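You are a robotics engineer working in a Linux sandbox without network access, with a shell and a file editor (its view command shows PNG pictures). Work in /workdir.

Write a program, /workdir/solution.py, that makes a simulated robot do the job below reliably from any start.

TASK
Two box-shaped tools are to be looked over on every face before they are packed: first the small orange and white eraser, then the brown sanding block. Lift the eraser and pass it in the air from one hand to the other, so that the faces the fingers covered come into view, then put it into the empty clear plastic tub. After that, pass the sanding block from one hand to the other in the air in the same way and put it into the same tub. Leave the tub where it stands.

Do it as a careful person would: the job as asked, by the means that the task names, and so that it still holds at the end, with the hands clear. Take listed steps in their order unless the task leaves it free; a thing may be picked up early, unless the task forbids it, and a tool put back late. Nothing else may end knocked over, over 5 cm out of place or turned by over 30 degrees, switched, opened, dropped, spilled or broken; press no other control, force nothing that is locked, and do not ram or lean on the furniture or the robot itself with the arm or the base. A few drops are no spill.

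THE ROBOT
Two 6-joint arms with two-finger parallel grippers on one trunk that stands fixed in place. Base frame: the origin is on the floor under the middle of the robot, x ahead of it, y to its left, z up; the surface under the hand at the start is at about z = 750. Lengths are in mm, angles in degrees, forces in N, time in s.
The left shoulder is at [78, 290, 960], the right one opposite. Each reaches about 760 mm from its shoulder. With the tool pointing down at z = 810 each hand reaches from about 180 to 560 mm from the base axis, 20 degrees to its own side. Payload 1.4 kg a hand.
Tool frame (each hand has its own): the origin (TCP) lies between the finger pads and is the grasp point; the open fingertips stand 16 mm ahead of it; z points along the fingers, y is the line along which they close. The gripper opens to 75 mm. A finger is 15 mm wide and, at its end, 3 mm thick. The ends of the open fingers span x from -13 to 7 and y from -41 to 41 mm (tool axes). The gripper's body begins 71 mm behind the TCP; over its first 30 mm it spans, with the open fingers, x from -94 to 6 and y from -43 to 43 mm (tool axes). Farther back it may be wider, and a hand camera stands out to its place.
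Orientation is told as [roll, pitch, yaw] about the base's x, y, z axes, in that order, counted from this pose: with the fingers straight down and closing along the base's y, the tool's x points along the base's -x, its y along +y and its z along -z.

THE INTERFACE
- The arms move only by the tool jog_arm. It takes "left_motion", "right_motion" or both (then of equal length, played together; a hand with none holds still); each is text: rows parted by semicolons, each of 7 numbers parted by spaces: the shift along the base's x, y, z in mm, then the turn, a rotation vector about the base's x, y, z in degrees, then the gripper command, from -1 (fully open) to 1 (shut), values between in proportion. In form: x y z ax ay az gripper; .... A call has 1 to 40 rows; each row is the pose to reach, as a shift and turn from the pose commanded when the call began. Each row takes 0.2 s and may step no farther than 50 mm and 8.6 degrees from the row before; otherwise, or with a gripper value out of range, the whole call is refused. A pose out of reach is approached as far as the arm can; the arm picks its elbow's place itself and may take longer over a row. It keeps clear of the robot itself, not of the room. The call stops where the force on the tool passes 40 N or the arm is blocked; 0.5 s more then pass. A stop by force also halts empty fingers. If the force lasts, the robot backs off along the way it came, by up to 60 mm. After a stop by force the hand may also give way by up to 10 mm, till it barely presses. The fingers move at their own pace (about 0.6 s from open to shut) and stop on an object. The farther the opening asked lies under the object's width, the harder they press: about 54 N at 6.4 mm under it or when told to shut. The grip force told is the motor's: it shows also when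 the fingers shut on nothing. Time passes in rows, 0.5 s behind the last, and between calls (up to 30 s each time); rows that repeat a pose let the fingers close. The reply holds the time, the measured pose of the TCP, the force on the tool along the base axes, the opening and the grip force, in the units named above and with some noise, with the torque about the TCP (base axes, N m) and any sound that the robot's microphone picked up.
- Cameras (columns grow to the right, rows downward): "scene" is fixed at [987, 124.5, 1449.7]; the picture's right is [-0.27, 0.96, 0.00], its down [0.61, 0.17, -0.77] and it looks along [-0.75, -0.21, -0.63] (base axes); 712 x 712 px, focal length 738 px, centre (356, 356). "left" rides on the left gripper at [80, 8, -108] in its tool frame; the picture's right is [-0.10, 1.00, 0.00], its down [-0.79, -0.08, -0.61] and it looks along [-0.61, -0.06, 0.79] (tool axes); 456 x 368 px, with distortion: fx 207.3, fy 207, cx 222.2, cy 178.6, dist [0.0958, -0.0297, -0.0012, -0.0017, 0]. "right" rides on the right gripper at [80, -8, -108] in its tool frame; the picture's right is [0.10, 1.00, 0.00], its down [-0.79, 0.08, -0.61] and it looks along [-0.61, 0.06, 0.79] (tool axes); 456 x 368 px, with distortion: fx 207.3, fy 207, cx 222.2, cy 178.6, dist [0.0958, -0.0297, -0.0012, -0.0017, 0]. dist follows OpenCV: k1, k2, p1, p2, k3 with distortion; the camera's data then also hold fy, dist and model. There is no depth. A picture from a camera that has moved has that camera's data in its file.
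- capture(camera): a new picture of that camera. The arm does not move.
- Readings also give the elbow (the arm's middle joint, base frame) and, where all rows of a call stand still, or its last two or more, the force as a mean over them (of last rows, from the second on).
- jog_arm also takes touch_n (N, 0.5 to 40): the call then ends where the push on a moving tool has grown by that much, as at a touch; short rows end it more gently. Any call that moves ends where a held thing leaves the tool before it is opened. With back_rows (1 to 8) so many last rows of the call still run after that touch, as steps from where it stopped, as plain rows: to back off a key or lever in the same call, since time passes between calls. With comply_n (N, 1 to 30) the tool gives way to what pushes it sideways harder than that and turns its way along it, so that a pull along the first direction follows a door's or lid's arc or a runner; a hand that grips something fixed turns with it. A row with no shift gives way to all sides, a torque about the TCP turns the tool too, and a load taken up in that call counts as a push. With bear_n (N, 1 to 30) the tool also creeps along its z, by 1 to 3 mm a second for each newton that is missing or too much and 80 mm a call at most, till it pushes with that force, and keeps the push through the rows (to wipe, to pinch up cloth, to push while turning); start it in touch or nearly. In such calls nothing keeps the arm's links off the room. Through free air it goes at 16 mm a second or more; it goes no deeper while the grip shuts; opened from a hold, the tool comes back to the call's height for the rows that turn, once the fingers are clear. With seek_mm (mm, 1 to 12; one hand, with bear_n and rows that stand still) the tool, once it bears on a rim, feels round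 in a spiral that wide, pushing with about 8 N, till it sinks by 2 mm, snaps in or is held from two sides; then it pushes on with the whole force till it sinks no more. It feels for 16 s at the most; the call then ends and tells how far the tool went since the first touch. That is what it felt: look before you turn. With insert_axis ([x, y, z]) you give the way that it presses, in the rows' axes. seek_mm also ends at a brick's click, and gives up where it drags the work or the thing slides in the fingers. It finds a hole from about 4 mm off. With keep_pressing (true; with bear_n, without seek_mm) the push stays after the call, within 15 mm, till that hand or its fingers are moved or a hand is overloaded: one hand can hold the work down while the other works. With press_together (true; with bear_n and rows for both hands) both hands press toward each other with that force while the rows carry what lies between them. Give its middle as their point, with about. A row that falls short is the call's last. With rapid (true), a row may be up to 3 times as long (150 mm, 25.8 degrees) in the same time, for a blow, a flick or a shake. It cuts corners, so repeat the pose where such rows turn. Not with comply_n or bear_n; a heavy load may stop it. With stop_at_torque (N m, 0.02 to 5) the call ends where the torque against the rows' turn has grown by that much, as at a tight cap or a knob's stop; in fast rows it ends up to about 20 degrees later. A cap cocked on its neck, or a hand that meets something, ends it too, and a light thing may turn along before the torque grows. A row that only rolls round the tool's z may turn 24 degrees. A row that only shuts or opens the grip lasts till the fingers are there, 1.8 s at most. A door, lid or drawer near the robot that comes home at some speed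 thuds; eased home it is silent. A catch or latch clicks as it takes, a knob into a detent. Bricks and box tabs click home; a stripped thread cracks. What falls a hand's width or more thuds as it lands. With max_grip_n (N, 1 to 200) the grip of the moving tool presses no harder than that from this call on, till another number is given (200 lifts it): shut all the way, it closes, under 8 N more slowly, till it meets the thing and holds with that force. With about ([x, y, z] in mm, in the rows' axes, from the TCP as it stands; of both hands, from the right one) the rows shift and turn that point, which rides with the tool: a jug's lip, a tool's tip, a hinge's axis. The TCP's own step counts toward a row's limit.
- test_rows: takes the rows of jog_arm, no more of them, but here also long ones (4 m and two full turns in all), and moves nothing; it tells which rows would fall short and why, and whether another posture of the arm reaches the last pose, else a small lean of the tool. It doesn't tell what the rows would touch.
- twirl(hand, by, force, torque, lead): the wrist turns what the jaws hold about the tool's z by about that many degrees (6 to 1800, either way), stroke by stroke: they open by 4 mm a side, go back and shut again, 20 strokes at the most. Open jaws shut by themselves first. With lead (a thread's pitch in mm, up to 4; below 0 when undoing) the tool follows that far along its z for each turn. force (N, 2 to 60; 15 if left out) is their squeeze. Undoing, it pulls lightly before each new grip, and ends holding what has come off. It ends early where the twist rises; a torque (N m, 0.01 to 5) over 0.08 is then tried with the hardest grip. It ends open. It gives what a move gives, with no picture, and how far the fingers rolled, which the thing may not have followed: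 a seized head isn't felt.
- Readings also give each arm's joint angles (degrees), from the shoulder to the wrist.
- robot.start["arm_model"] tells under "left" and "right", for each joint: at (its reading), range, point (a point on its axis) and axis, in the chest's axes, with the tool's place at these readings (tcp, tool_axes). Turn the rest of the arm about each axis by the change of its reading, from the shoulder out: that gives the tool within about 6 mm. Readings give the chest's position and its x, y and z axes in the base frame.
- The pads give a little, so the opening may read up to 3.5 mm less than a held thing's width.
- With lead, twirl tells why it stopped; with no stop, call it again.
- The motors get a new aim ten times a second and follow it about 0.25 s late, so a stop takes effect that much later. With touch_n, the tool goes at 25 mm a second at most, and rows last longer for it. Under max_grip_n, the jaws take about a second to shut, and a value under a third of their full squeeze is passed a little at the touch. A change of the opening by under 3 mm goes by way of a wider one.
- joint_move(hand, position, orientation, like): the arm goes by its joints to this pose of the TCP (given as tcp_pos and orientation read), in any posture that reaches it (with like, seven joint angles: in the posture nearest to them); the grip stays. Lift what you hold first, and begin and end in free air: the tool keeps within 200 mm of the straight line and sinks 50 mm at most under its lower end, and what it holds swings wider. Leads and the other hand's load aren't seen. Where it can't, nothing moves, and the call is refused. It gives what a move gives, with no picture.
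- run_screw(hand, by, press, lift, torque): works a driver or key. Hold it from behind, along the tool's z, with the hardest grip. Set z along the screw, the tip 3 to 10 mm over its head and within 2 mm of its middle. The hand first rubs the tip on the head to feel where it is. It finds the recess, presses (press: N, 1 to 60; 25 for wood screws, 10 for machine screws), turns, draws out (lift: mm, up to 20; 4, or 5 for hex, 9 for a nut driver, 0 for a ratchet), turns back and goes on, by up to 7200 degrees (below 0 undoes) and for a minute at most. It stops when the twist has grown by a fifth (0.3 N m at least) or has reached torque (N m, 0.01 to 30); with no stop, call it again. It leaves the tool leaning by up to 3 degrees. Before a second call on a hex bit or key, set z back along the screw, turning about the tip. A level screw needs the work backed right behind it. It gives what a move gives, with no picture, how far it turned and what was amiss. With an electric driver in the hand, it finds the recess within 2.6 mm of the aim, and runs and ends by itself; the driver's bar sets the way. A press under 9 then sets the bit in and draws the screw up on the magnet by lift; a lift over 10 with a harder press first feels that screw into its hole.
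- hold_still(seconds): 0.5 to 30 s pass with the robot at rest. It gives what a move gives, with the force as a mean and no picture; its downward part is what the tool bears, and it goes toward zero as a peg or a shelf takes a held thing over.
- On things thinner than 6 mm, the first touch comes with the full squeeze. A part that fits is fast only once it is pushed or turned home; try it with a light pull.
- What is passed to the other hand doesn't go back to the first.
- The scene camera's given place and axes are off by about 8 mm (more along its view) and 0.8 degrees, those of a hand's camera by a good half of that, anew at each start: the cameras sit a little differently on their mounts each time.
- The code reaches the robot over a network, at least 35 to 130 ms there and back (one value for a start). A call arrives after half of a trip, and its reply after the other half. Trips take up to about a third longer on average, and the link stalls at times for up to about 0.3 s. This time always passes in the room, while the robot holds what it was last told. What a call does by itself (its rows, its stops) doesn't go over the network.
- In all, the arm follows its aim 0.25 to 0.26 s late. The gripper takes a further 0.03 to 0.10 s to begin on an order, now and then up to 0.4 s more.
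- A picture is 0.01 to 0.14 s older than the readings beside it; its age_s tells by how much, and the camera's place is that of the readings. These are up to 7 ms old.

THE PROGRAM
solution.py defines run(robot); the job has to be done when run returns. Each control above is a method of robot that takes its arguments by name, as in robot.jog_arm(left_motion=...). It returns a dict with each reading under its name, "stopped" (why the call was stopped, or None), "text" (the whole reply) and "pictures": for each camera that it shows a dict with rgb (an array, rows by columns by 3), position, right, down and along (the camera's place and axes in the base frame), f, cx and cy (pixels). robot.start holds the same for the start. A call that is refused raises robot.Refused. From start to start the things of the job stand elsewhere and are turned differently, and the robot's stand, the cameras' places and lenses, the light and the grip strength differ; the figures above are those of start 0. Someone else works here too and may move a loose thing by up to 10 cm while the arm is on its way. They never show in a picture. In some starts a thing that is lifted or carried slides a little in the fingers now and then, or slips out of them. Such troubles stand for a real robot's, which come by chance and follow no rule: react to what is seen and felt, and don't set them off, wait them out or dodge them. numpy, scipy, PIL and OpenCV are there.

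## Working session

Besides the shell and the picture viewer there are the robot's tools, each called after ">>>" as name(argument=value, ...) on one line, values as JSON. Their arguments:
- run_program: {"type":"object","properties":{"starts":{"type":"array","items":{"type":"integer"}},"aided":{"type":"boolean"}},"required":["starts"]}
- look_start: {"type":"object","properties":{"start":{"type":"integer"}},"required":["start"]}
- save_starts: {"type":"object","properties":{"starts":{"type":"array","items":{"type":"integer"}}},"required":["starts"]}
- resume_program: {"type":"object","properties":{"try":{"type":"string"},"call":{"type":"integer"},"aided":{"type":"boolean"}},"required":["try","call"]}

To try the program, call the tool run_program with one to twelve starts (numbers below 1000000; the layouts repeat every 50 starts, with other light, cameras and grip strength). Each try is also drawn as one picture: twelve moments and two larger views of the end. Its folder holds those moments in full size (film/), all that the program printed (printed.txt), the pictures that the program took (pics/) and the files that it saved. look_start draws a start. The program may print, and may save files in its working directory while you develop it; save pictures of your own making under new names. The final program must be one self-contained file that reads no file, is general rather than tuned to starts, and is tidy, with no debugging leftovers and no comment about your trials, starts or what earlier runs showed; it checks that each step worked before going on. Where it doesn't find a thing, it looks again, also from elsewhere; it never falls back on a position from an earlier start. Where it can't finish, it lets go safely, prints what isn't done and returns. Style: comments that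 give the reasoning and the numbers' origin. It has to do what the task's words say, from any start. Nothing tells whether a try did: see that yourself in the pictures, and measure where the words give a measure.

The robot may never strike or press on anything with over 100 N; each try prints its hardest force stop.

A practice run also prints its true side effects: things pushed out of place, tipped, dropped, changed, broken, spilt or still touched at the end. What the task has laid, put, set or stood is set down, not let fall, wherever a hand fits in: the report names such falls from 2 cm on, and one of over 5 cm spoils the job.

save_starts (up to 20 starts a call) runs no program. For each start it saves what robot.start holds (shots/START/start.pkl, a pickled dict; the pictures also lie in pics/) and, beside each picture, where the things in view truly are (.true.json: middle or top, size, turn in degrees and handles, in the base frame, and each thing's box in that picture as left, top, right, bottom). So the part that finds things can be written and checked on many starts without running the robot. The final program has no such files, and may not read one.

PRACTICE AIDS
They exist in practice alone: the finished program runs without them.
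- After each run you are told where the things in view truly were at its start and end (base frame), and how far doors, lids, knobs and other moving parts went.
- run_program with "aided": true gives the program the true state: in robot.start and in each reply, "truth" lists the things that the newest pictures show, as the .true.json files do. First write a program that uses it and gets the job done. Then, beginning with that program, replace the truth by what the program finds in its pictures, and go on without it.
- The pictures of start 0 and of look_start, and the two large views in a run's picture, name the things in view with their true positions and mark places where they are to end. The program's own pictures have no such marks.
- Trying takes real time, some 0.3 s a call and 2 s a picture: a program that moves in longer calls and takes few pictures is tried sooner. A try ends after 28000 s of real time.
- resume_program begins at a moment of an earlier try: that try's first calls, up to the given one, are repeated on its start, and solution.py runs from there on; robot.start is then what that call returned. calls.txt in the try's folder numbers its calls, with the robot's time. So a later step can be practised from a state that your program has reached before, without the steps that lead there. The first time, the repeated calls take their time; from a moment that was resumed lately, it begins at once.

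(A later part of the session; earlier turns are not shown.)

View /workdir/dev/a.jpg

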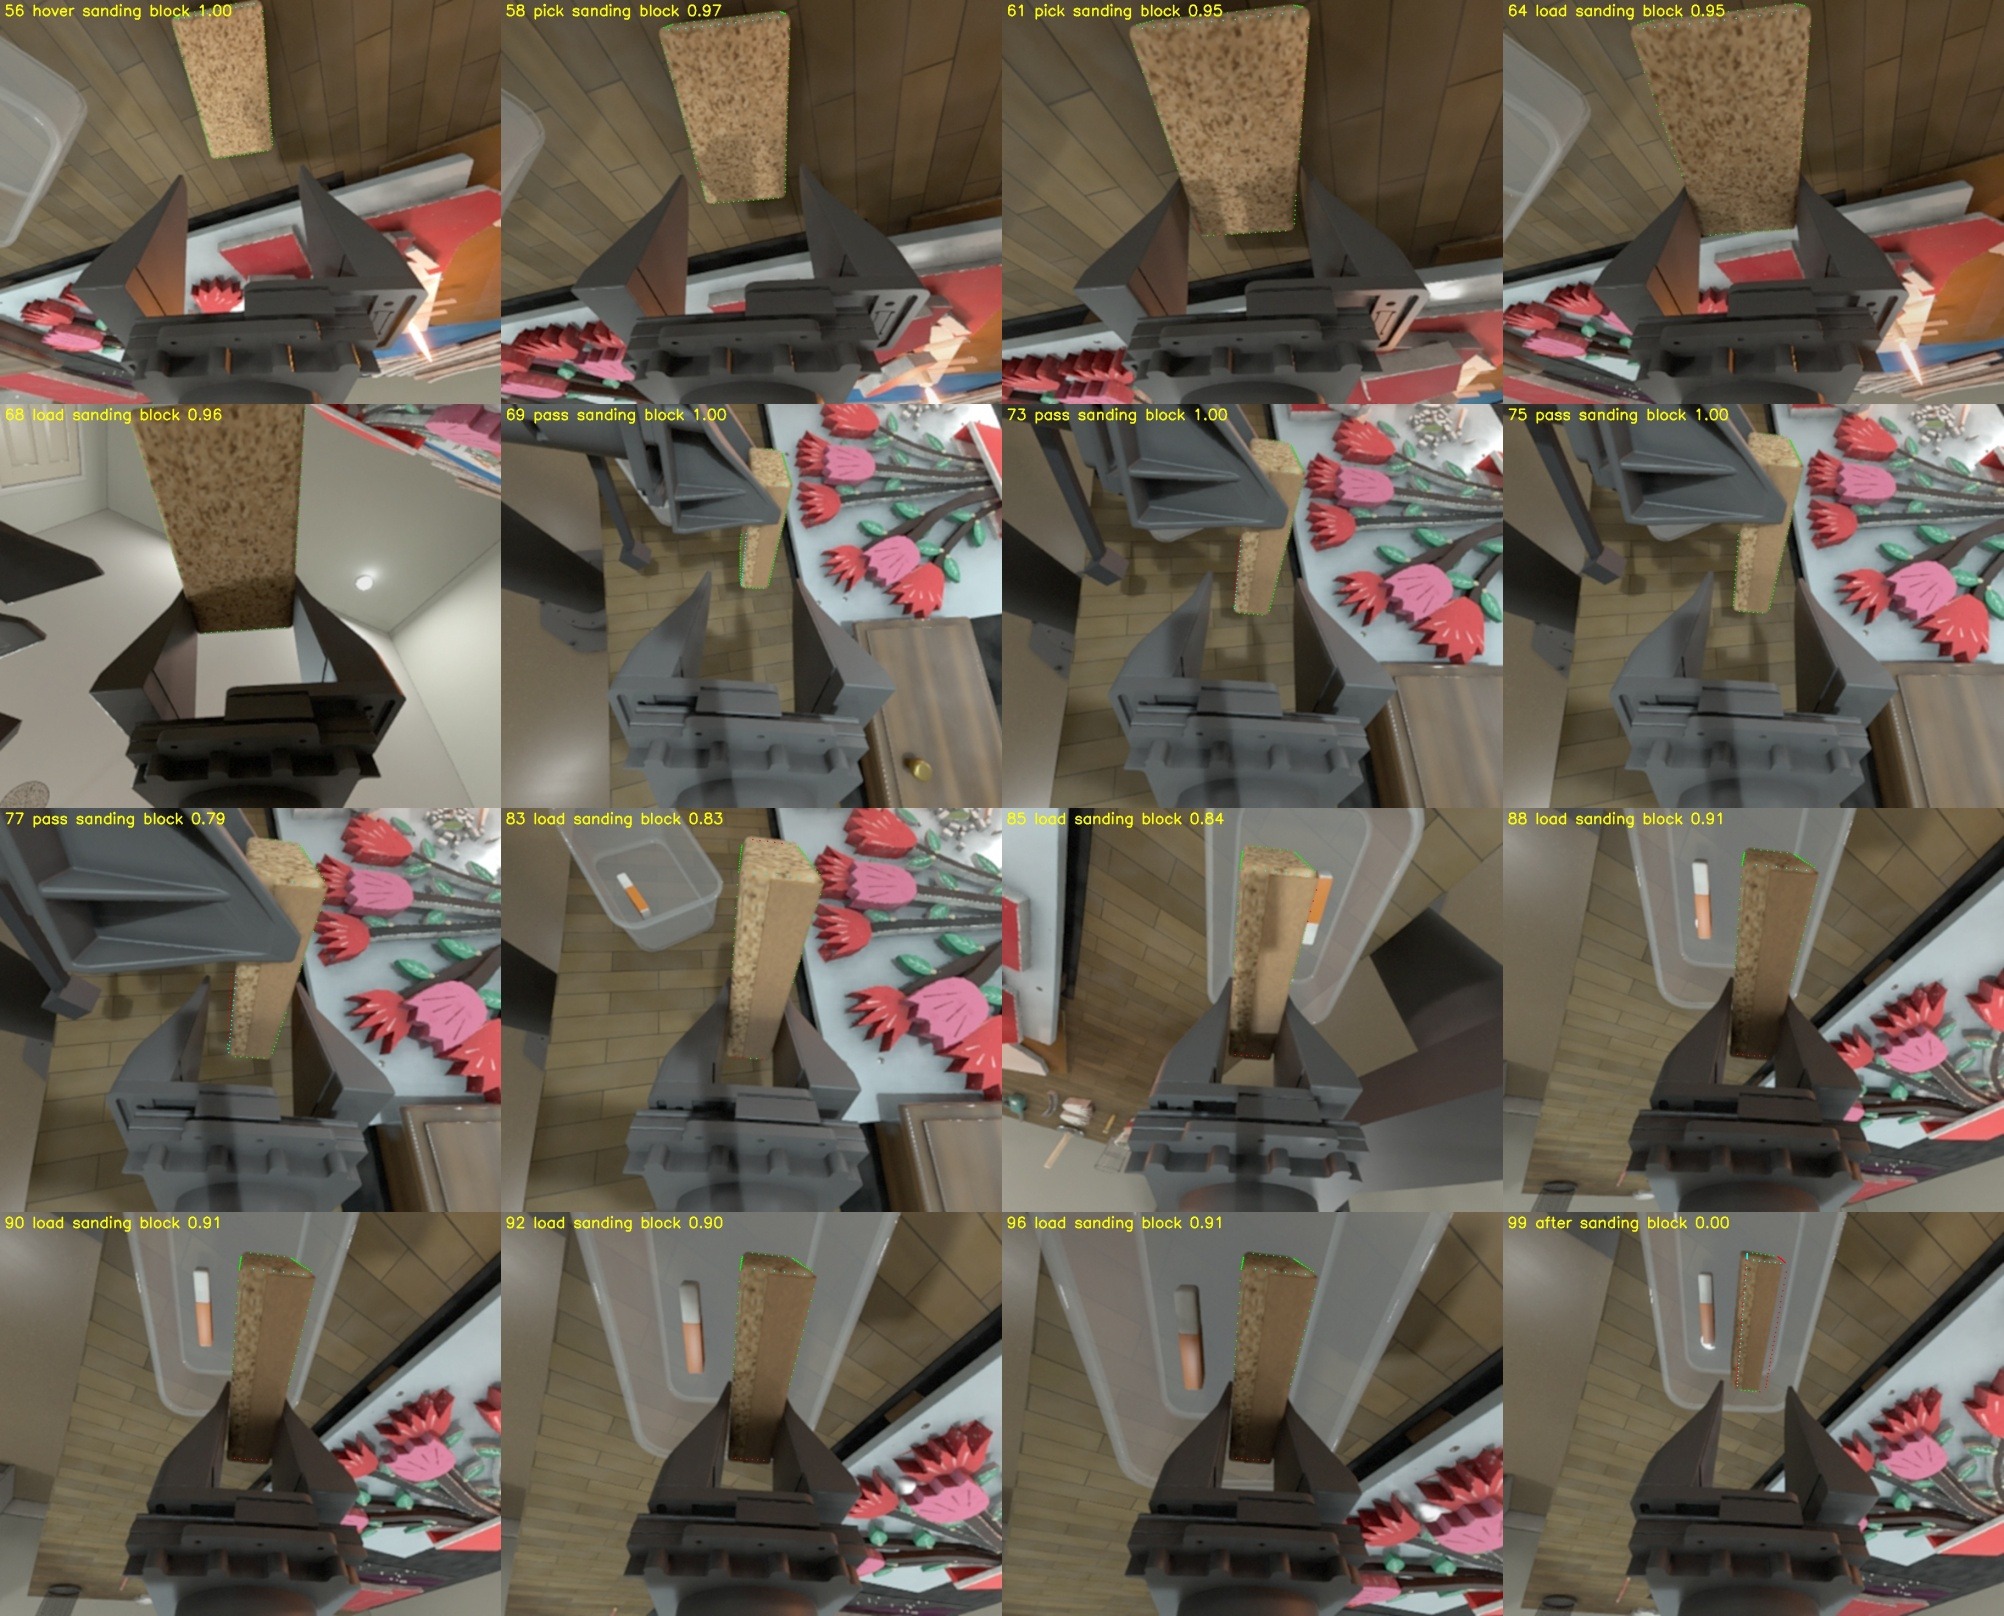

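View /workdir/dev/b.jpg

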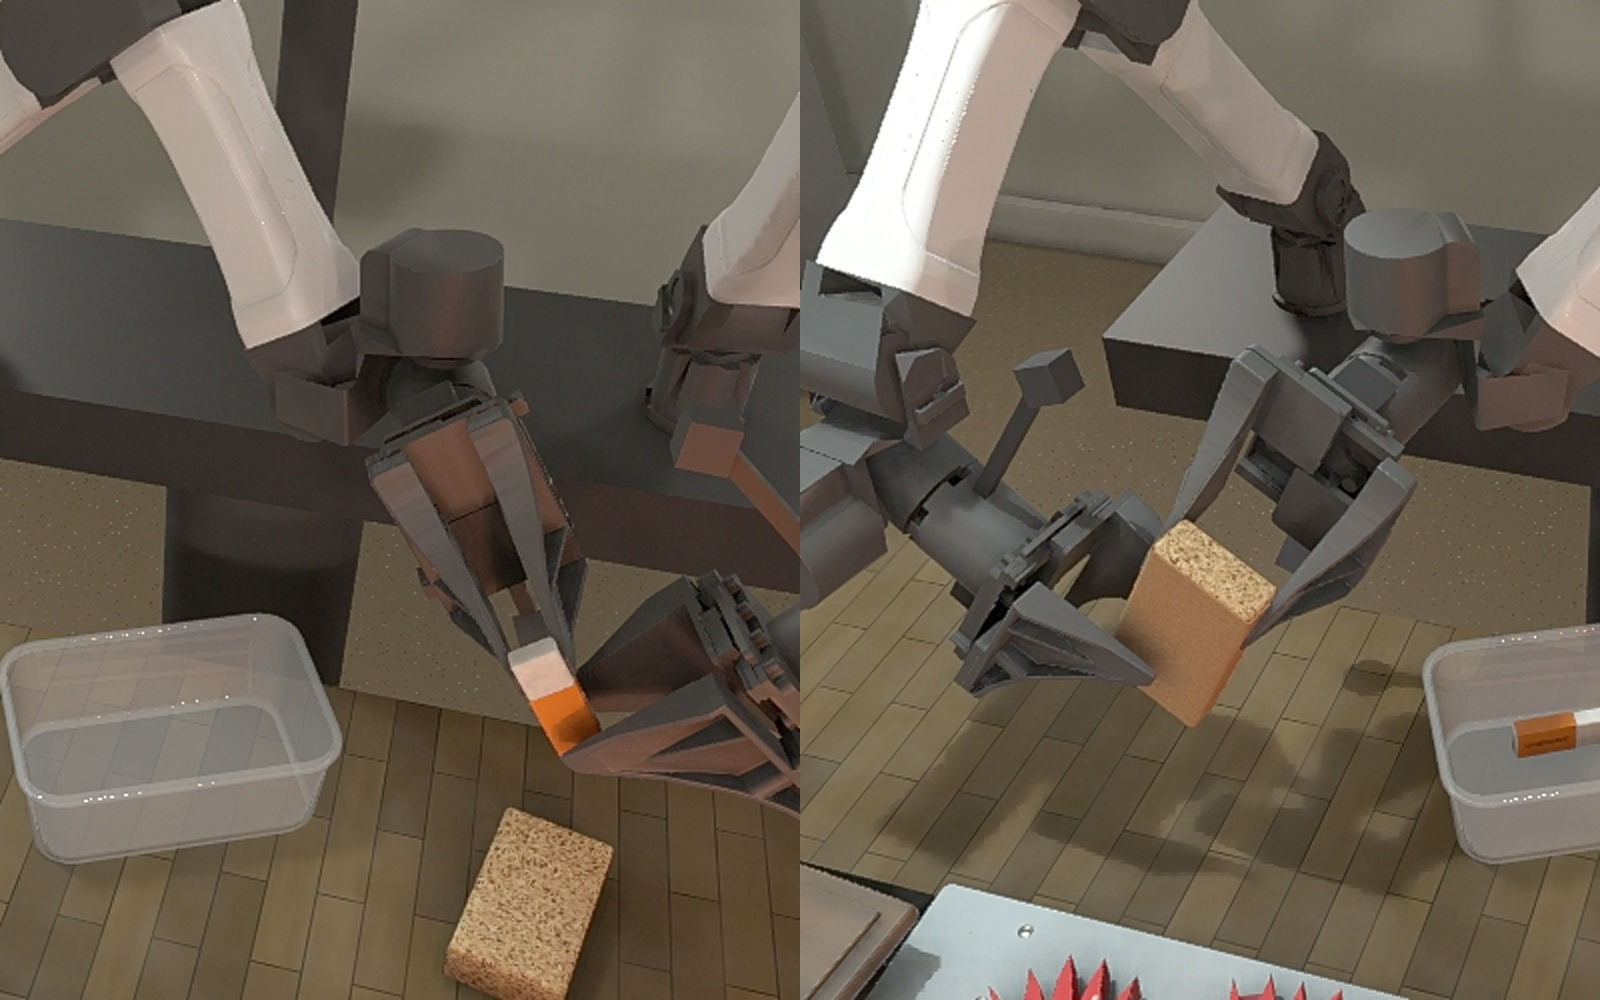

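```bash
cd /workdir && ls && wc -l src/* && cat build.sh && cat src/a_head.py src/b_vision.py
```

```text
build.sh
dev
pics
runs
shots
solution.py
src
start0
  125 src/a_head.py
  518 src/b_vision.py
   57 src/c_arm.py
  201 src/c_plan.py
  152 src/d_hand.py
  231 src/e_job.py
 1284 total
#!/bin/bash
# build.sh [extra files]: joins the sources into solution.py
cd /workdir; cat src/[a-y]_*.py "$@" > solution.py; python3 -c "import ast;ast.parse(open('/workdir/solution.py').read())"
"""Pass an eraser and then a sanding block from hand to hand and set both down in a tub.

One hand picks a box up by its two sides, near one end.  The other takes the free end by
top and bottom, so every face that was covered comes into view, and stands the box in the tub.

The arms are soft and their readings are off by some millimetres and degrees, so each grasp
and each setting down is steered by the camera of the hand that does it: an outline model of
the thing is fitted to the picture, which gives the thing's pose relative to the fingers.

Poses are 4 x 4 matrices in the base frame.  Lengths are in mm, angles in radians (written
as so many DEG).  A box's own axes are x along its length, y across it and z through it.
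"""
import itertools

import cv2
import numpy as np
from scipy.ndimage import gaussian_filter1d
from scipy.optimize import differential_evolution
from scipy.spatial.transform import Rotation

DEG = np.pi / 180
X, Y, Z = np.eye(3)
TABLE_Z = 750.0                       # from the robot's description
SIDE = {"left": 1, "right": -1}       # sign of y on each arm's side
OTHER = {"left": "right", "right": "left"}


class Trouble(Exception):
    """A step did not work; the text says which."""


# ---------------------------------------------------------------- poses

def rot(vector):
    vector = np.array(vector, float)
    return Rotation.from_rotvec(vector.reshape(-1, 3)).as_matrix().reshape(vector.shape + (3,))


def rotvec(matrix):
    return Rotation.from_matrix(np.array(matrix[..., :3, :3])).as_rotvec()


def true_axes(rounded):
    """The rotation nearest to axes that were told with few digits."""
    return Rotation.from_matrix(rounded).as_matrix()


def pose(axes=np.eye(3), place=(0, 0, 0)):
    """Pose, or stack of poses, from axes and origin."""
    axes, place = np.asarray(axes, float), np.asarray(place, float)
    result = np.zeros(np.broadcast_shapes(axes.shape[:-2], place.shape[:-1]) + (4, 4))
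    result[..., :3, :3], result[..., :3, 3], result[..., 3, 3] = axes, place, 1
    return result


def inverse(p):
    return np.linalg.inv(p)


def carry(p, points):
    """Points given in the frame p (or in each of a stack of frames), told in p's parent frame."""
    return points @ np.swapaxes(p[..., :3, :3], -1, -2) + p[..., None, :3, 3]


def turned(axis, angle):
    """Pose, or stack of poses, that is a pure turn about an axis."""
    return pose(rot(np.multiply.outer(angle, axis)))


def nudged(p, shift=(0, 0, 0), turn=(0, 0, 0)):
    """p shifted along and turned about the parent's axes; the turn is about p's own origin."""
    return pose(rot(turn) @ p[:3, :3], p[:3, 3] + shift)


def difference(a, b):
    """Shift and turn that take pose a to pose b."""
    return b[:3, 3] - a[:3, 3], rotvec(b[:3, :3] @ a[:3, :3].T)


def apart(a, b):
    """The larger of the distance in mm and the angle in degrees between two poses."""
    shift, turn = difference(a, b)
    return max(np.linalg.norm(shift), np.linalg.norm(turn) / DEG)


def unit(v):
    return v / np.maximum(np.linalg.norm(v, axis=-1, keepdims=True), 1e-9)


def frame(x, z):
    """Axes with this z and with x as near the given one as may be."""
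    z = unit(np.array(z, float))
    y = unit(np.cross(z, x))
    return np.column_stack([np.cross(y, z), y, z])


def turn_onto(a, b):
    """Shortest turn that takes the unit vector a to the unit vector b."""
    return unit(np.cross(a, b)) * np.arccos(np.clip(a @ b, -1, 1))


def angle_about(axis, a, b):
    """Angle of the turn about a unit axis that takes direction a toward b; a and b may be stacks."""
    return np.arctan2(np.cross(a, b) @ axis, (a * b).sum(-1) - (a @ axis) * (b @ axis))


def upper_side(p):
    """Index and direction of the axis of p that points most nearly up."""
    index = int(np.argmax(np.abs(p[2, :3])))
    return index, p[:3, index] * np.sign(p[2, index])


DOWN = np.diag([-1.0, 1.0, -1.0])     # tool axes at orientation [0, 0, 0]
RIGHT_ANGLES = np.rint(Rotation.create_group("O").as_matrix())


def squaring(p, axes):
    """The turn by right angles that, put after p, brings its axes nearest to these."""
    return pose(RIGHT_ANGLES[np.argmax(np.einsum("ij,nij->n", p[:3, :3].T @ axes, RIGHT_ANGLES))])


def shifted(x=0.0, y=0.0, z=0.0):
    """Pose, or stack of poses, that is a pure shift."""
    return pose(place=np.stack(np.broadcast_arrays(x, y, z), -1))


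# ---------------------------------------------------------------- the gripper's shape

# Side view of a finger in tool axes: z, x of its slanting back edge, thickness.  The front
# edge is straight, at x = 7.  Tip and body are as described; the rest is measured in pictures.
FINGER = np.array([(16, -6, 3), (2, -19, 5), (-12, -31, 8), (-25, -43, 14),
                   (-45, -72, 23), (-52, -90, 26), (-71, -94, 26)], float)
FINGER_FRONT, FINGER_TIP = 7.0, 16.0
FULL_OPENING = 75.0

# Edges of the left gripper's fingers as its camera sees them, triangulated from pictures at
# several openings: (side in y, outer or inner edge, corners as x, distance from the pad, z).
# The right gripper is the mirror image.
FINGER_EDGES = (
    (-1, 1, [(6.6, 2.6, 14.2), (7.2, 7.0, -13.1), (6.8, 25.1, -54.9), (6.1, 25.7, -62.0)]),
    (-1, -1, [(-3.7, 0.2, 16.1), (-17.5, 0.1, 1.0), (-41.7, 1.6, -26.6)]),
    (1, 1, [(7.6, 2.0, 15.1), (7.4, 7.3, -13.0), (6.3, 23.9, -50.8), (4.5, 24.9, -68.2)]),
    (1, -1, [(-2.5, -0.1, 13.1), (-16.9, 0.2, -0.2), (-40.8, 1.9, -26.8)]))

# The hand camera, a 20 mm cube standing on its edge, and its stalk: x and z in tool axes.
CAMERA_OUTLINE = ((86, -101), (101, -116), (71, -116), (50, -112), (25, -112))


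def corners(low, high):
    return np.array(list(itertools.product(*zip(low, high))), float)


def gripper_pieces(opening):
    """The gripper as convex pieces, each given by its corners in tool axes."""
    pieces = [corners((-94, -45, -101), (FINGER_FRONT, 45, -64))]
    for side in (-1, 1):
        rings = [[(x, side * (opening / 2 + t), z) for x in (back, FINGER_FRONT) for t in (0, thick)]
                 for z, back, thick in FINGER]
        pieces += [np.array(a + b) for a, b in zip(rings, rings[1:])]
    return pieces


def gripper_points(opening, spacing=9):
    """Points along the gripper's edges in tool axes, the fingertips' eight corners first."""
    zs = np.linspace(FINGER_TIP, FINGER[-1, 0], 1 + int(np.ptp(FINGER[:, 0]) / spacing))
    backs, thicks = (np.interp(-zs, -FINGER[:, 0], FINGER[:, i]) for i in (1, 2))
    points = [(x, side * (opening / 2 + t), z) for z, back, thick in zip(zs, backs, thicks)
              for x in (back, FINGER_FRONT) for t in (0, thick) for side in (-1, 1)]
    points += [(x, y, -71) for x in (-94, -44, FINGER_FRONT) for y in (-43, 0, 43)]
    return np.array(points + [(x, y, z) for x, z in CAMERA_OUTLINE for y in (-19, 19)])


def gripper_distance(points, opening):
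    """About how far points in tool axes are from the fingers and the space between them."""
    x, y, z = np.moveaxis(points, -1, 0)
    back, thick = (np.interp(-z, -FINGER[:, 0], FINGER[:, i]) for i in (1, 2))
    return beyond(np.stack([x - FINGER_FRONT, back - x, np.abs(y) - opening / 2 - thick, z - FINGER_TIP], -1))


# ---------------------------------------------------------------- pictures

ORANGE, PALE, DARK = range(3)


class View:
    """A picture, the pose of its camera, and the colour maps in which edges are sought."""

    def __init__(self, picture, camera):
        self.camera = camera
        self.lens = np.array([[picture["f"], 0, picture["cx"]],
                              [0, picture.get("fy", picture["f"]), picture["cy"]], [0, 0, 1]])
        self.dist = np.array(picture.get("dist", np.zeros(5)), float)
        r, g, b = cv2.split(cv2.GaussianBlur(picture["rgb"].astype(np.float32), (0, 0), 0.6))
        # R - G is two to five times as high on cork and sleeve as on the wood and shows
        # little of the cork's grain; the bound by G - B keeps pure red things out.
        # Blue is low on the wood and high on white rubber and on the tub's plastic.
        orange = np.clip(np.minimum(r - g, 2 * (g - b)), 0, None)
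        self.maps = np.array([orange, b, 255 - (r + g + b) / 3])
        self.height, self.width = r.shape
        self.hidden = np.zeros(r.shape, np.uint8)
        self.pivot = None      # a hand camera's pose errs about this point; None for a fixed one

    def depth(self, points):
        return (points - self.camera[:3, 3]) @ self.camera[:3, 2]

    def pixels(self, points):
        local = (points - self.camera[:3, 3]) @ self.camera[:3, :3]
        # The lens formula folds back far outside the picture, so such points are held at its rim.
        flat = local[..., :2] / np.maximum(local[..., 2:], 1.0)
        flat /= np.maximum(np.linalg.norm(flat, axis=-1, keepdims=True) / 1.7, 1)
        x, y = flat[..., 0], flat[..., 1]
        k1, k2, p1, p2, k3 = self.dist
        r2 = x * x + y * y
        gain = 1 + r2 * (k1 + r2 * (k2 + r2 * k3))
        bent = np.stack([x * gain + 2 * p1 * x * y + p2 * (r2 + 2 * x * x),
                         y * gain + 2 * p2 * x * y + p1 * (r2 + 2 * y * y)], -1)
        return bent * np.diag(self.lens)[:2] + self.lens[:2, 2]

    def ray(self, pixel):
        """Line of sight through a pixel, scaled to one mm of depth."""
        flat = cv2.undistortPoints(np.array(pixel, float).reshape(1, 1, 2), self.lens, self.dist)
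        return self.camera[:3, :3] @ np.append(flat.ravel(), 1)

    def on_level(self, pixel, z):
        ray = self.ray(pixel)
        return self.camera[:3, 3] + ray * (z - self.camera[2, 3]) / min(ray[2], -1e-3)

    def cover(self, pieces, margin=2):
        """Mask of what these convex pieces hide, widened by a margin in pixels."""
        mask = np.zeros_like(self.hidden)
        for piece in pieces:
            piece = piece[self.depth(piece) > 10]
            if len(piece) >= 3:
                cv2.fillConvexPoly(mask, cv2.convexHull(np.rint(self.pixels(piece)).astype(np.int32)), 1)
        return cv2.dilate(mask, np.ones((2 * margin + 1,) * 2, np.uint8))

    def clear(self, pixels, mask):
        u, v = np.rint(pixels).astype(int).T
        inside = (u > 2) & (v > 2) & (u < self.width - 3) & (v < self.height - 3)
        return inside & (mask[np.clip(v, 0, self.height - 1), np.clip(u, 0, self.width - 1)] == 0)

    def read(self, colours, pixels):
        """Map values at pixels (samples x places x 2), each sample in its own colour map."""
        values = np.zeros(pixels.shape[:-1], np.float32)
        for colour in np.unique(colours):
            rows = colours == colour
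            values[rows] = cv2.remap(self.maps[colour], pixels[rows].astype(np.float32), None,
                                     cv2.INTER_LINEAR, borderMode=cv2.BORDER_REPLICATE)
        return values


# ---------------------------------------------------------------- fitting outlines

STEP, CREASE, LINE = range(3)     # colour falls outward; colour changes either way; a bright line
LINE_WIDTH = 5.0                  # of the tub's rim and of the seam round its floor, as pictured


class Outline:
    """Points on the edges that a model shows to a camera, in the model's own axes.

    inward leads from each point across the face that it borders, to that face's far edge."""

    def __init__(self):
        self.points, self.along, self.inward = (np.zeros((0, 3)) for _ in range(3))
        self.colour, self.kind = np.zeros(0, int), np.zeros(0, int)

    def add(self, start, end, inward, colour, kind, spacing):
        count = max(2, int(round(np.linalg.norm(end - start) / spacing)))
        share = (np.arange(count)[:, None] + 0.5) / count
        self.points = np.vstack([self.points, start + share * (end - start)])
        self.along = np.vstack([self.along, np.tile(unit(end - start), (count, 1))])
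        self.inward = np.vstack([self.inward, np.tile(inward, (count, 1))])
        self.colour = np.append(self.colour, [colour] * count)
        self.kind = np.append(self.kind, [kind] * count)


class Traced:
    """An outline at a pose as it falls in a picture, without the points that are hidden."""

    def __init__(self, view, model, at, in_front=None):
        outline = model.outline(carry(inverse(at), view.camera[None, :3, 3])[0])
        world = carry(at, outline.points)
        pixels = view.pixels(world)
        mask = view.hidden if in_front is None else view.hidden | view.cover(
            [carry(at, piece) for piece in in_front], 3)
        keep = view.clear(pixels, mask) & (view.depth(world) > 20)
        self.share_shown = keep.mean() if len(keep) else 0.0
        self.points, self.pixels = outline.points[keep], pixels[keep]
        self.colour, self.kind = outline.colour[keep], outline.kind[keep]
        self.along = unit(view.pixels(carry(at, self.points + outline.along[keep])) - self.pixels)
        normal = self.along[:, ::-1] * (1, -1)
        across = ((view.pixels(carry(at, self.points + outline.inward[keep])) - self.pixels)
                  * normal).sum(1)
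        self.normal = normal * np.where(across > 0, -1, 1)[:, None]      # points outward
        self.face_width = np.abs(across)
        self.scale = view.lens[0, 0] / view.depth(world[keep])           # pixels per mm

    def contrast(self, view, shifts):
        """How well the outline, moved by each of these pixel shifts, parts thing from ground."""
        use = self.kind != CREASE
        if use.sum() < 6:
            return np.zeros(len(shifts))
        line = (self.kind[use] == LINE)[:, None]
        reach = np.where(line, LINE_WIDTH * self.scale[use, None], 2.5) * self.normal[use]
        middle = self.pixels[use, None] + shifts
        inner, centre, outer = (view.read(self.colour[use], middle + k * reach[:, None])
                                for k in (-1, 0, 1))
        high = np.where(line, centre, inner)
        low = np.where(line, (inner + outer) / 2, outer)
        # Capped, so that many fair edges count for more than a few strong ones.
        cap = np.where(line, 0.08, np.where(self.colour[use, None] == DARK, 0.04, 0.4))
        return (np.clip((high - low) / (high + low + 10), -cap / 2, cap) / cap).mean(0)

    def edges(self, view, radius):
        """For each point: the offset of the best edge along its normal, and that edge's strength.

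        Strength is about 1 for a plain edge and 0 where there is none."""
        line = self.kind == LINE
        pitch = np.where(line, np.maximum(0.5, LINE_WIDTH * self.scale / 8), 0.5)
        count = int(2 * radius) + 12
        offsets = np.arange(-count, count + 1) * pitch[:, None]
        track = self.pixels[:, None] + offsets[..., None] * self.normal[:, None]
< truncated lines 342-359 >
... best], 0, 1), 0)
        return offsets[rows, best] + fine * pitch, strength, pitch


def slide(view, model, guesses, reach, in_front=None):
    """The guesses, each moved across the picture by up to reach pixels to where it suits best."""
    span = np.arange(-reach, reach + 1, 2.0)
    shifts = np.array(list(itertools.product(span, span)))
    found = []
    for guess in guesses:
        score = Traced(view, model, guess, in_front).contrast(view, shifts)
        middle = guess[:3, 3]
        ray = view.ray(view.pixels(middle) + shifts[np.argmax(score)])
        found.append((score.max(), pose(guess[:3, :3], view.camera[:3, 3] + ray * view.depth(middle))))
    return sorted(found, key=lambda item: -item[0])


def refine(view, model, at, prior, in_front, radii):
    """Pull a pose onto the picture's edges.  prior(pose) gives its doubts in standard deviations.

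    Returns the pose and the share of the outline that then lies on an edge."""
    probes = np.diag([0.05] * 3 + [1e-3] * 3)
    for radius in radii:
        traced = Traced(view, model, at, in_front)
        if len(traced.points) < 12:
            return at, 0.0
        offset, strength, pitch = traced.edges(view, radius)
        target = traced.pixels + offset[:, None] * traced.normal

        def misses(p):
            apart = ((view.pixels(carry(p, traced.points)) - target) * traced.normal).sum(1)
            return np.concatenate([apart / (2 * pitch), prior(p)])

        for _ in range(3):
            miss = misses(at)
            slope = np.column_stack([(misses(nudged(at, d[:3], d[3:])) - miss) / d.max() for d in probes])
            weight = np.ones(len(miss))
            weight[:len(offset)] = strength ** 2 / (1 + (miss[:len(offset)] / (0.35 * radius)) ** 2)
            step = -np.linalg.solve(slope.T @ (weight[:, None] * slope) + np.diag([1e-3] * 3 + [1.0] * 3),
                                    slope.T @ (weight * miss))
            at = nudged(at, step[:3], step[3:])
    traced = Traced(view, model, at, in_front)
    use = (traced.kind != CREASE) & ((traced.face_width > 3) | (traced.kind == LINE))
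    if use.sum() < 10:
        return at, 0.0
    quality = traced.edges(view, 1.5)[1][use].mean()
    return at, quality * min(1.0, traced.share_shown / 0.3)


def near(guess, shift, turn, axes=np.eye(3)):
    """Prior: the pose is the guess, give or take this shift along and turn about these axes."""
    def prior(p):
        moved, rotated = difference(guess, p)
        return np.concatenate([moved @ axes / shift, rotated @ axes / turn])
    return prior


def resting(view, guess, height):
    """Prior: the thing lies level, with the same side up as the guess and its origin at this height."""
    index, up = upper_side(guess)
    sign = up @ guess[:3, index]
    # The description gives the scene camera's error as 8 mm and 0.8 degrees, a hand's as some
    # mm and 2 to 6 degrees.
    pivot, slack = (view.camera[:3, 3], (8, 1 * DEG)) if view.pivot is None else (view.pivot, (6, 4 * DEG))

    def prior(p):
        normal = sign * p[:3, index]
        rise = (pivot - p[:3, 3]) @ normal - (pivot[2] - height)
        return np.array([rise / slack[0], normal[0] / slack[1], normal[1] / slack[1]])
    return prior


# ---------------------------------------------------------------- models

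def beyond(excess):
    """Signed distance from a box or rectangle, given how far a point is beyond each pair of sides."""
    return np.sqrt((np.maximum(excess, 0) ** 2).sum(-1)) + np.minimum(excess.max(-1), 0)


class Fingers:
    def __init__(self, side, opening):
        self.shape = Outline()
        for finger, outer, edge in FINGER_EDGES:
            sign = finger * SIDE[side]
            points = (np.array(edge) + (0, opening / 2, 0)) * (1, sign, 1)
            for start, end in zip(points, points[1:]):
                self.shape.add(start, end, -20 * outer * sign * Y, DARK, STEP, 2.5)

    def outline(self, eye):
        return self.shape


class Box:
    """A box with rounded edges, made of coloured stretches along its length.

    A stretch is (from x, to x, colour, what its low and high end look like): "face" for an end
    face in the same colour, "edge" where the colour just stops, None where no edge is sought."""

    def __init__(self, name, size, rounding, stretches):
        self.name, self.size, self.rounding, self.stretches = name, np.array(size, float), rounding, stretches
        self.corners = corners(-self.size / 2, self.size / 2)
        grid = np.array(list(itertools.product(*(np.linspace(-s / 2, s / 2, n)
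                                                 for s, n in zip(self.size, (7, 3, 3))))))
        self.points = grid[np.isclose(np.abs(grid), self.size / 2).any(1)]

    def distance(self, local):
        """How far points, given in the box's axes, are from it; below zero inside."""
        return beyond(np.abs(local) - self.size / 2)

    def outline(self, eye):
        shape = Outline()
        for low_x, high_x, colour, ends in self.stretches:
            low, high = -self.size / 2, self.size / 2
            low[0], high[0] = low_x, high_x
            faces = [(axis, sign, ends[sign > 0] if axis == 0 else "face")
                     for axis in range(3) for sign in (-1, 1)]
            for pair in itertools.combinations(faces, 2):
                if pair[0][0] != pair[1][0] and pair[0][2] and pair[1][2]:
                    self._add_edge(shape, eye, low, high, colour, pair)
        return shape

    def _add_edge(self, shape, eye, low, high, colour, pair):
        run = 3 - pair[0][0] - pair[1][0]
        middle, normals, shown, core = (low + high) / 2, [], [], np.zeros(3)
        for axis, sign, look in pair:
            middle[axis] = high[axis] if sign > 0 else low[axis]
            normals.append(sign * np.eye(3)[axis])
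            shown.append(look == "face" and sign * (eye[axis] - middle[axis]) > 0)
            core -= self.rounding * normals[-1]
        if not any(shown):
            return
        along = np.eye(3)[run]
        if all(shown):
            bulge = unit(normals[0] + normals[1])
        else:                           # the line of sight grazes the rounded edge
            bulge = unit(np.cross(along, eye - middle))
            bulge *= np.sign(bulge @ (normals[0] + normals[1]))
        if pair[0][2] == "face":
            middle = middle + core + self.rounding * bulge
        # Of two faces that meet in a crease, the narrower in the picture bounds the search.
        widths = [(high - low)[pair[1 - i][0]] for i in (0, 1)]
        seen = [widths[i] * (unit(eye - middle) @ normals[i]) if shown[i] else np.inf for i in (0, 1)]
        face = int(np.argmin(seen))
        half = along * ((high - low)[run] / 2 - self.rounding - 1)
        shape.add(middle - half, middle + half, -normals[1 - face] * widths[face], colour,
                  CREASE if all(shown) else STEP, self.size[0] / 28)


# Sizes are those of the things; rounding and the sleeve's ends are measured in pictures.
ERASER = Box("eraser", (62, 22, 12), 0.8,
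             [(-29.5, 9.0, ORANGE, ("edge", "edge")), (9.0, 31.0, PALE, (None, "face"))])
BLOCK = Box("sanding block", (110, 62, 30), 2.5, [(-55.0, 55.0, ORANGE, ("face", "face"))])


class Tub:
    """The tub, with its origin under the middle of its floor and x along its length."""
    name = "tub"
    HEIGHT, FLOOR = 70.0, 2.0
    # Half length, half width, corner radius and height of the two pale lines, as pictured.
    RIM, SEAM = (92.5, 62.5, 21.0, 68.0), (82.0, 52.0, 15.0, 2.0)

    def __init__(self):
        self.shape = Outline()
        for line, spacing in ((self.RIM, 7), (self.SEAM, 14)):
            ring = self.ring(line)
            for start, end in zip(ring, np.roll(ring, -1, 0)):
                self.shape.add(start, end, -(start + end) * (0.1, 0.1, 0), PALE, LINE, spacing)

    @staticmethod
    def ring(line):
        length, width, radius, z = line
        points = []
        for quarter, (sx, sy) in enumerate(((1, 1), (-1, 1), (-1, -1), (1, -1))):
            for angle in (90 * quarter + np.array([0, 45, 90])) * DEG:
                points.append((sx * (length - radius) + radius * np.cos(angle),
                               sy * (width - radius) + radius * np.sin(angle), z))
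        return np.array(points)

    def outline(self, eye):
        return self.shape

    def distance(self, local, inside=False):
        """How far points that are to stay inside (or outside) are from the wall; below zero past it."""
        seam, rim = np.array(self.SEAM[:3]), np.array(self.RIM[:3]) - LINE_WIDTH / 2
        wall = seam + np.clip(local[..., 2:] / self.HEIGHT, 0, 1) * (rim - seam)
        out = beyond(np.abs(local[..., :2]) - wall[..., :2] + wall[..., 2:]) - wall[..., 2]
        return beyond(np.stack([-out if inside else out - LINE_WIDTH, local[..., 2] - self.HEIGHT], -1))


TUB = Tub()


# ---------------------------------------------------------------- finding things

AREA = ((230, -620), (780, 620))      # x and y of what the two arms can reach on the table
SEEN = 0.6                            # share of an outline that must lie on edges


def in_area(point):
    return bool(np.all(point[:2] > AREA[0]) and np.all(point[:2] < AREA[1]))


def orange_spots(view, box):
    """Pixels at the middle of orange patches of about this box's size, cut at many levels."""
    smooth = cv2.GaussianBlur(view.maps[ORANGE], (0, 0), 1.0) * (view.hidden == 0)
    length = box.stretches[0][1] - box.stretches[0][0]
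    spots = []
    for level in np.geomspace(110, 9, 12):
        count, _, stats, middles = cv2.connectedComponentsWithStats((smooth > level).astype(np.uint8))
        for index in np.flatnonzero(stats[1:, cv2.CC_STAT_AREA] > 40) + 1:
            place = view.on_level(middles[index], TABLE_Z + box.size[2] / 2)
            scale = view.lens[0, 0] / max(view.depth(place), 1)
            share = stats[index, cv2.CC_STAT_AREA] / scale ** 2 / (length * box.size[1])
            if in_area(place) and 0.25 < share < 2.0 and all(
                    np.linalg.norm(middles[index] - spot) > 0.15 * length * scale for spot in spots):
                spots.append(middles[index])
    return spots


def track(view, model, guess, prior, reach=0, in_front=None):
    """Fit a thing that is within reach mm of the guess: (quality, pose)."""
    starts = [guess]
    if reach:
        facing = guess[:3, np.argmax(np.abs(view.camera[:3, 2] @ guess[:3, :3]))]
        pixels = int(np.clip(reach * view.lens[0, 0] / max(view.depth(guess[:3, 3]), 1), 4, 50))
        tries = [nudged(guess, turn=angle * DEG * facing) for angle in (-8, -4, 0, 4, 8)]
        starts += [at for _, at in slide(view, model, tries, pixels, in_front)[:2]]
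    # A wide first search mends a guess that is off in depth; a narrow one is not led astray by clutter.
    fits = [refine(view, model, at, prior, in_front, first + (6, 4, 3, 2, 2, 1.5))
            for at in starts for first in ((), (20, 14, 9))]
    # A fit that goes far against what is known is a look-alike.
    return best_of((quality - 0.15 * max(0.0, np.abs(prior(at)).max() - 2.5), at) for at, quality in fits)


def best_of(fits):
    return max(fits, key=lambda fit: fit[0], default=(0.0, None))


def likeliest(fits):
    """The best fit of a box; of two that are about as good, the one in which it lies flatter."""
    return max(fits, key=lambda fit: fit[0] + 0.04 * upper_side(fit[1])[0], default=(0.0, None))


def refind_box(view, box, guess, floor):
    """Fit a box near a guess from afar, which may have mistaken flat for on its side."""
    fits = []
    for roll in (0, 90 * DEG):
        at = guess @ turned(X, roll)
        at[2, 3] = floor + box.size[upper_side(at)[0]] / 2
        fits.append(track(view, box, at, resting(view, at, at[2, 3]), 30))
    return likeliest(fits)


def find_box(view, box):
    """Best fit of a box that lies flat, on a long side or on an end: (quality, pose)."""
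    stretch = (box.stretches[0][0] + box.stretches[0][1]) / 2
    turns = np.arange(0, 180 if stretch == 0 else 360, 15) * DEG
    guesses = []
    for spot in orange_spots(view, box):
        for lying in (np.eye(3), rot(90 * DEG * X), rot(90 * DEG * Y)):
            height = TABLE_Z + np.abs(lying[2]) @ box.size / 2
            place = view.on_level(spot, height + stretch * lying[2, 0])
            tries = [pose(rot(turn * Z) @ lying, place) @ pose(place=-stretch * X) for turn in turns]
            reach = 2 * int(np.clip(box.size[0] / 16 * view.lens[0, 0] / view.depth(place), 2, 10))
            guesses += [(score, at, height) for score, at in slide(view, box, tries, reach)[:2]]
    guesses.sort(key=lambda item: -item[0])
    return likeliest(track(view, box, at, resting(view, at, height)) for _, at, height in guesses[:6])


def find_tub(view):
    """Best fit of the tub: (quality, pose).  Its rim is sought in a plan view at rim height."""
    cell = 2.5
    xs, ys = (np.arange(AREA[0][i] - 60, AREA[1][i], cell) for i in (0, 1))
    grid = np.stack(np.broadcast_arrays(xs[:, None], ys, TABLE_Z + TUB.RIM[3]), -1)
    pixels = view.pixels(grid)
    plan = np.log(view.read(np.full(len(xs), PALE), pixels) + 15)
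    lines = cv2.morphologyEx(cv2.GaussianBlur(plan, (0, 0), 0.8), cv2.MORPH_TOPHAT, np.ones((7, 7)))
    lines = np.minimum(lines, 0.15) * view.clear(pixels.reshape(-1, 2), view.hidden).reshape(lines.shape)
    guesses = []
    for turn in np.arange(0, 180, 6) * DEG:
        ring = np.rint((TUB.ring(TUB.RIM) @ rot(turn * Z).T)[:, ::-1][:, 1:] / cell + 50).astype(np.int32)
        thin, wide = (cv2.polylines(np.zeros((101, 101), np.float32), [ring], True, 1, w) for w in (2, 8))
        score = cv2.filter2D(lines, -1, thin / thin.sum() - wide / wide.sum(), borderType=cv2.BORDER_CONSTANT)
        for _ in range(2):
            i, j = np.unravel_index(np.argmax(score), score.shape)
            guesses.append((score[i, j], pose(rot(turn * Z), (xs[i], ys[j], TABLE_Z))))
            score[max(i - 12, 0):i + 12, max(j - 12, 0):j + 12] = 0
    guesses.sort(key=lambda item: -item[0])
    return best_of(track(view, TUB, at, resting(view, at, TABLE_Z)) for _, at in guesses[:6])


def fit_mount(picture, given, side, opening):
    """Where a hand's camera truly sits in tool axes, from the fingers in its picture.

    Returns (quality, mount).  The given mount is off by about 4 mm and half a degree."""
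    view, fingers = View(picture, given), Fingers(side, opening)
    depths = [pose(place=d * given[:3, 2]) for d in np.arange(-12, 13, 3)]
    spread = [nudged(p, a * given[:3, 0] + b * given[:3, 1]) for p in depths for a in (-5, 0, 5) for b in (-5, 0, 5)]
    doubt = near(given, 4, 0.5 * DEG)
    fits = [refine(view, fingers, at, lambda p: doubt(inverse(p) @ given), None, (4, 3, 2, 1.5, 1.5))
            for _, at in slide(view, fingers, spread, 4)[:3]]
    at, quality = max(fits, key=lambda fit: fit[1])
    return quality, inverse(at) @ given
```

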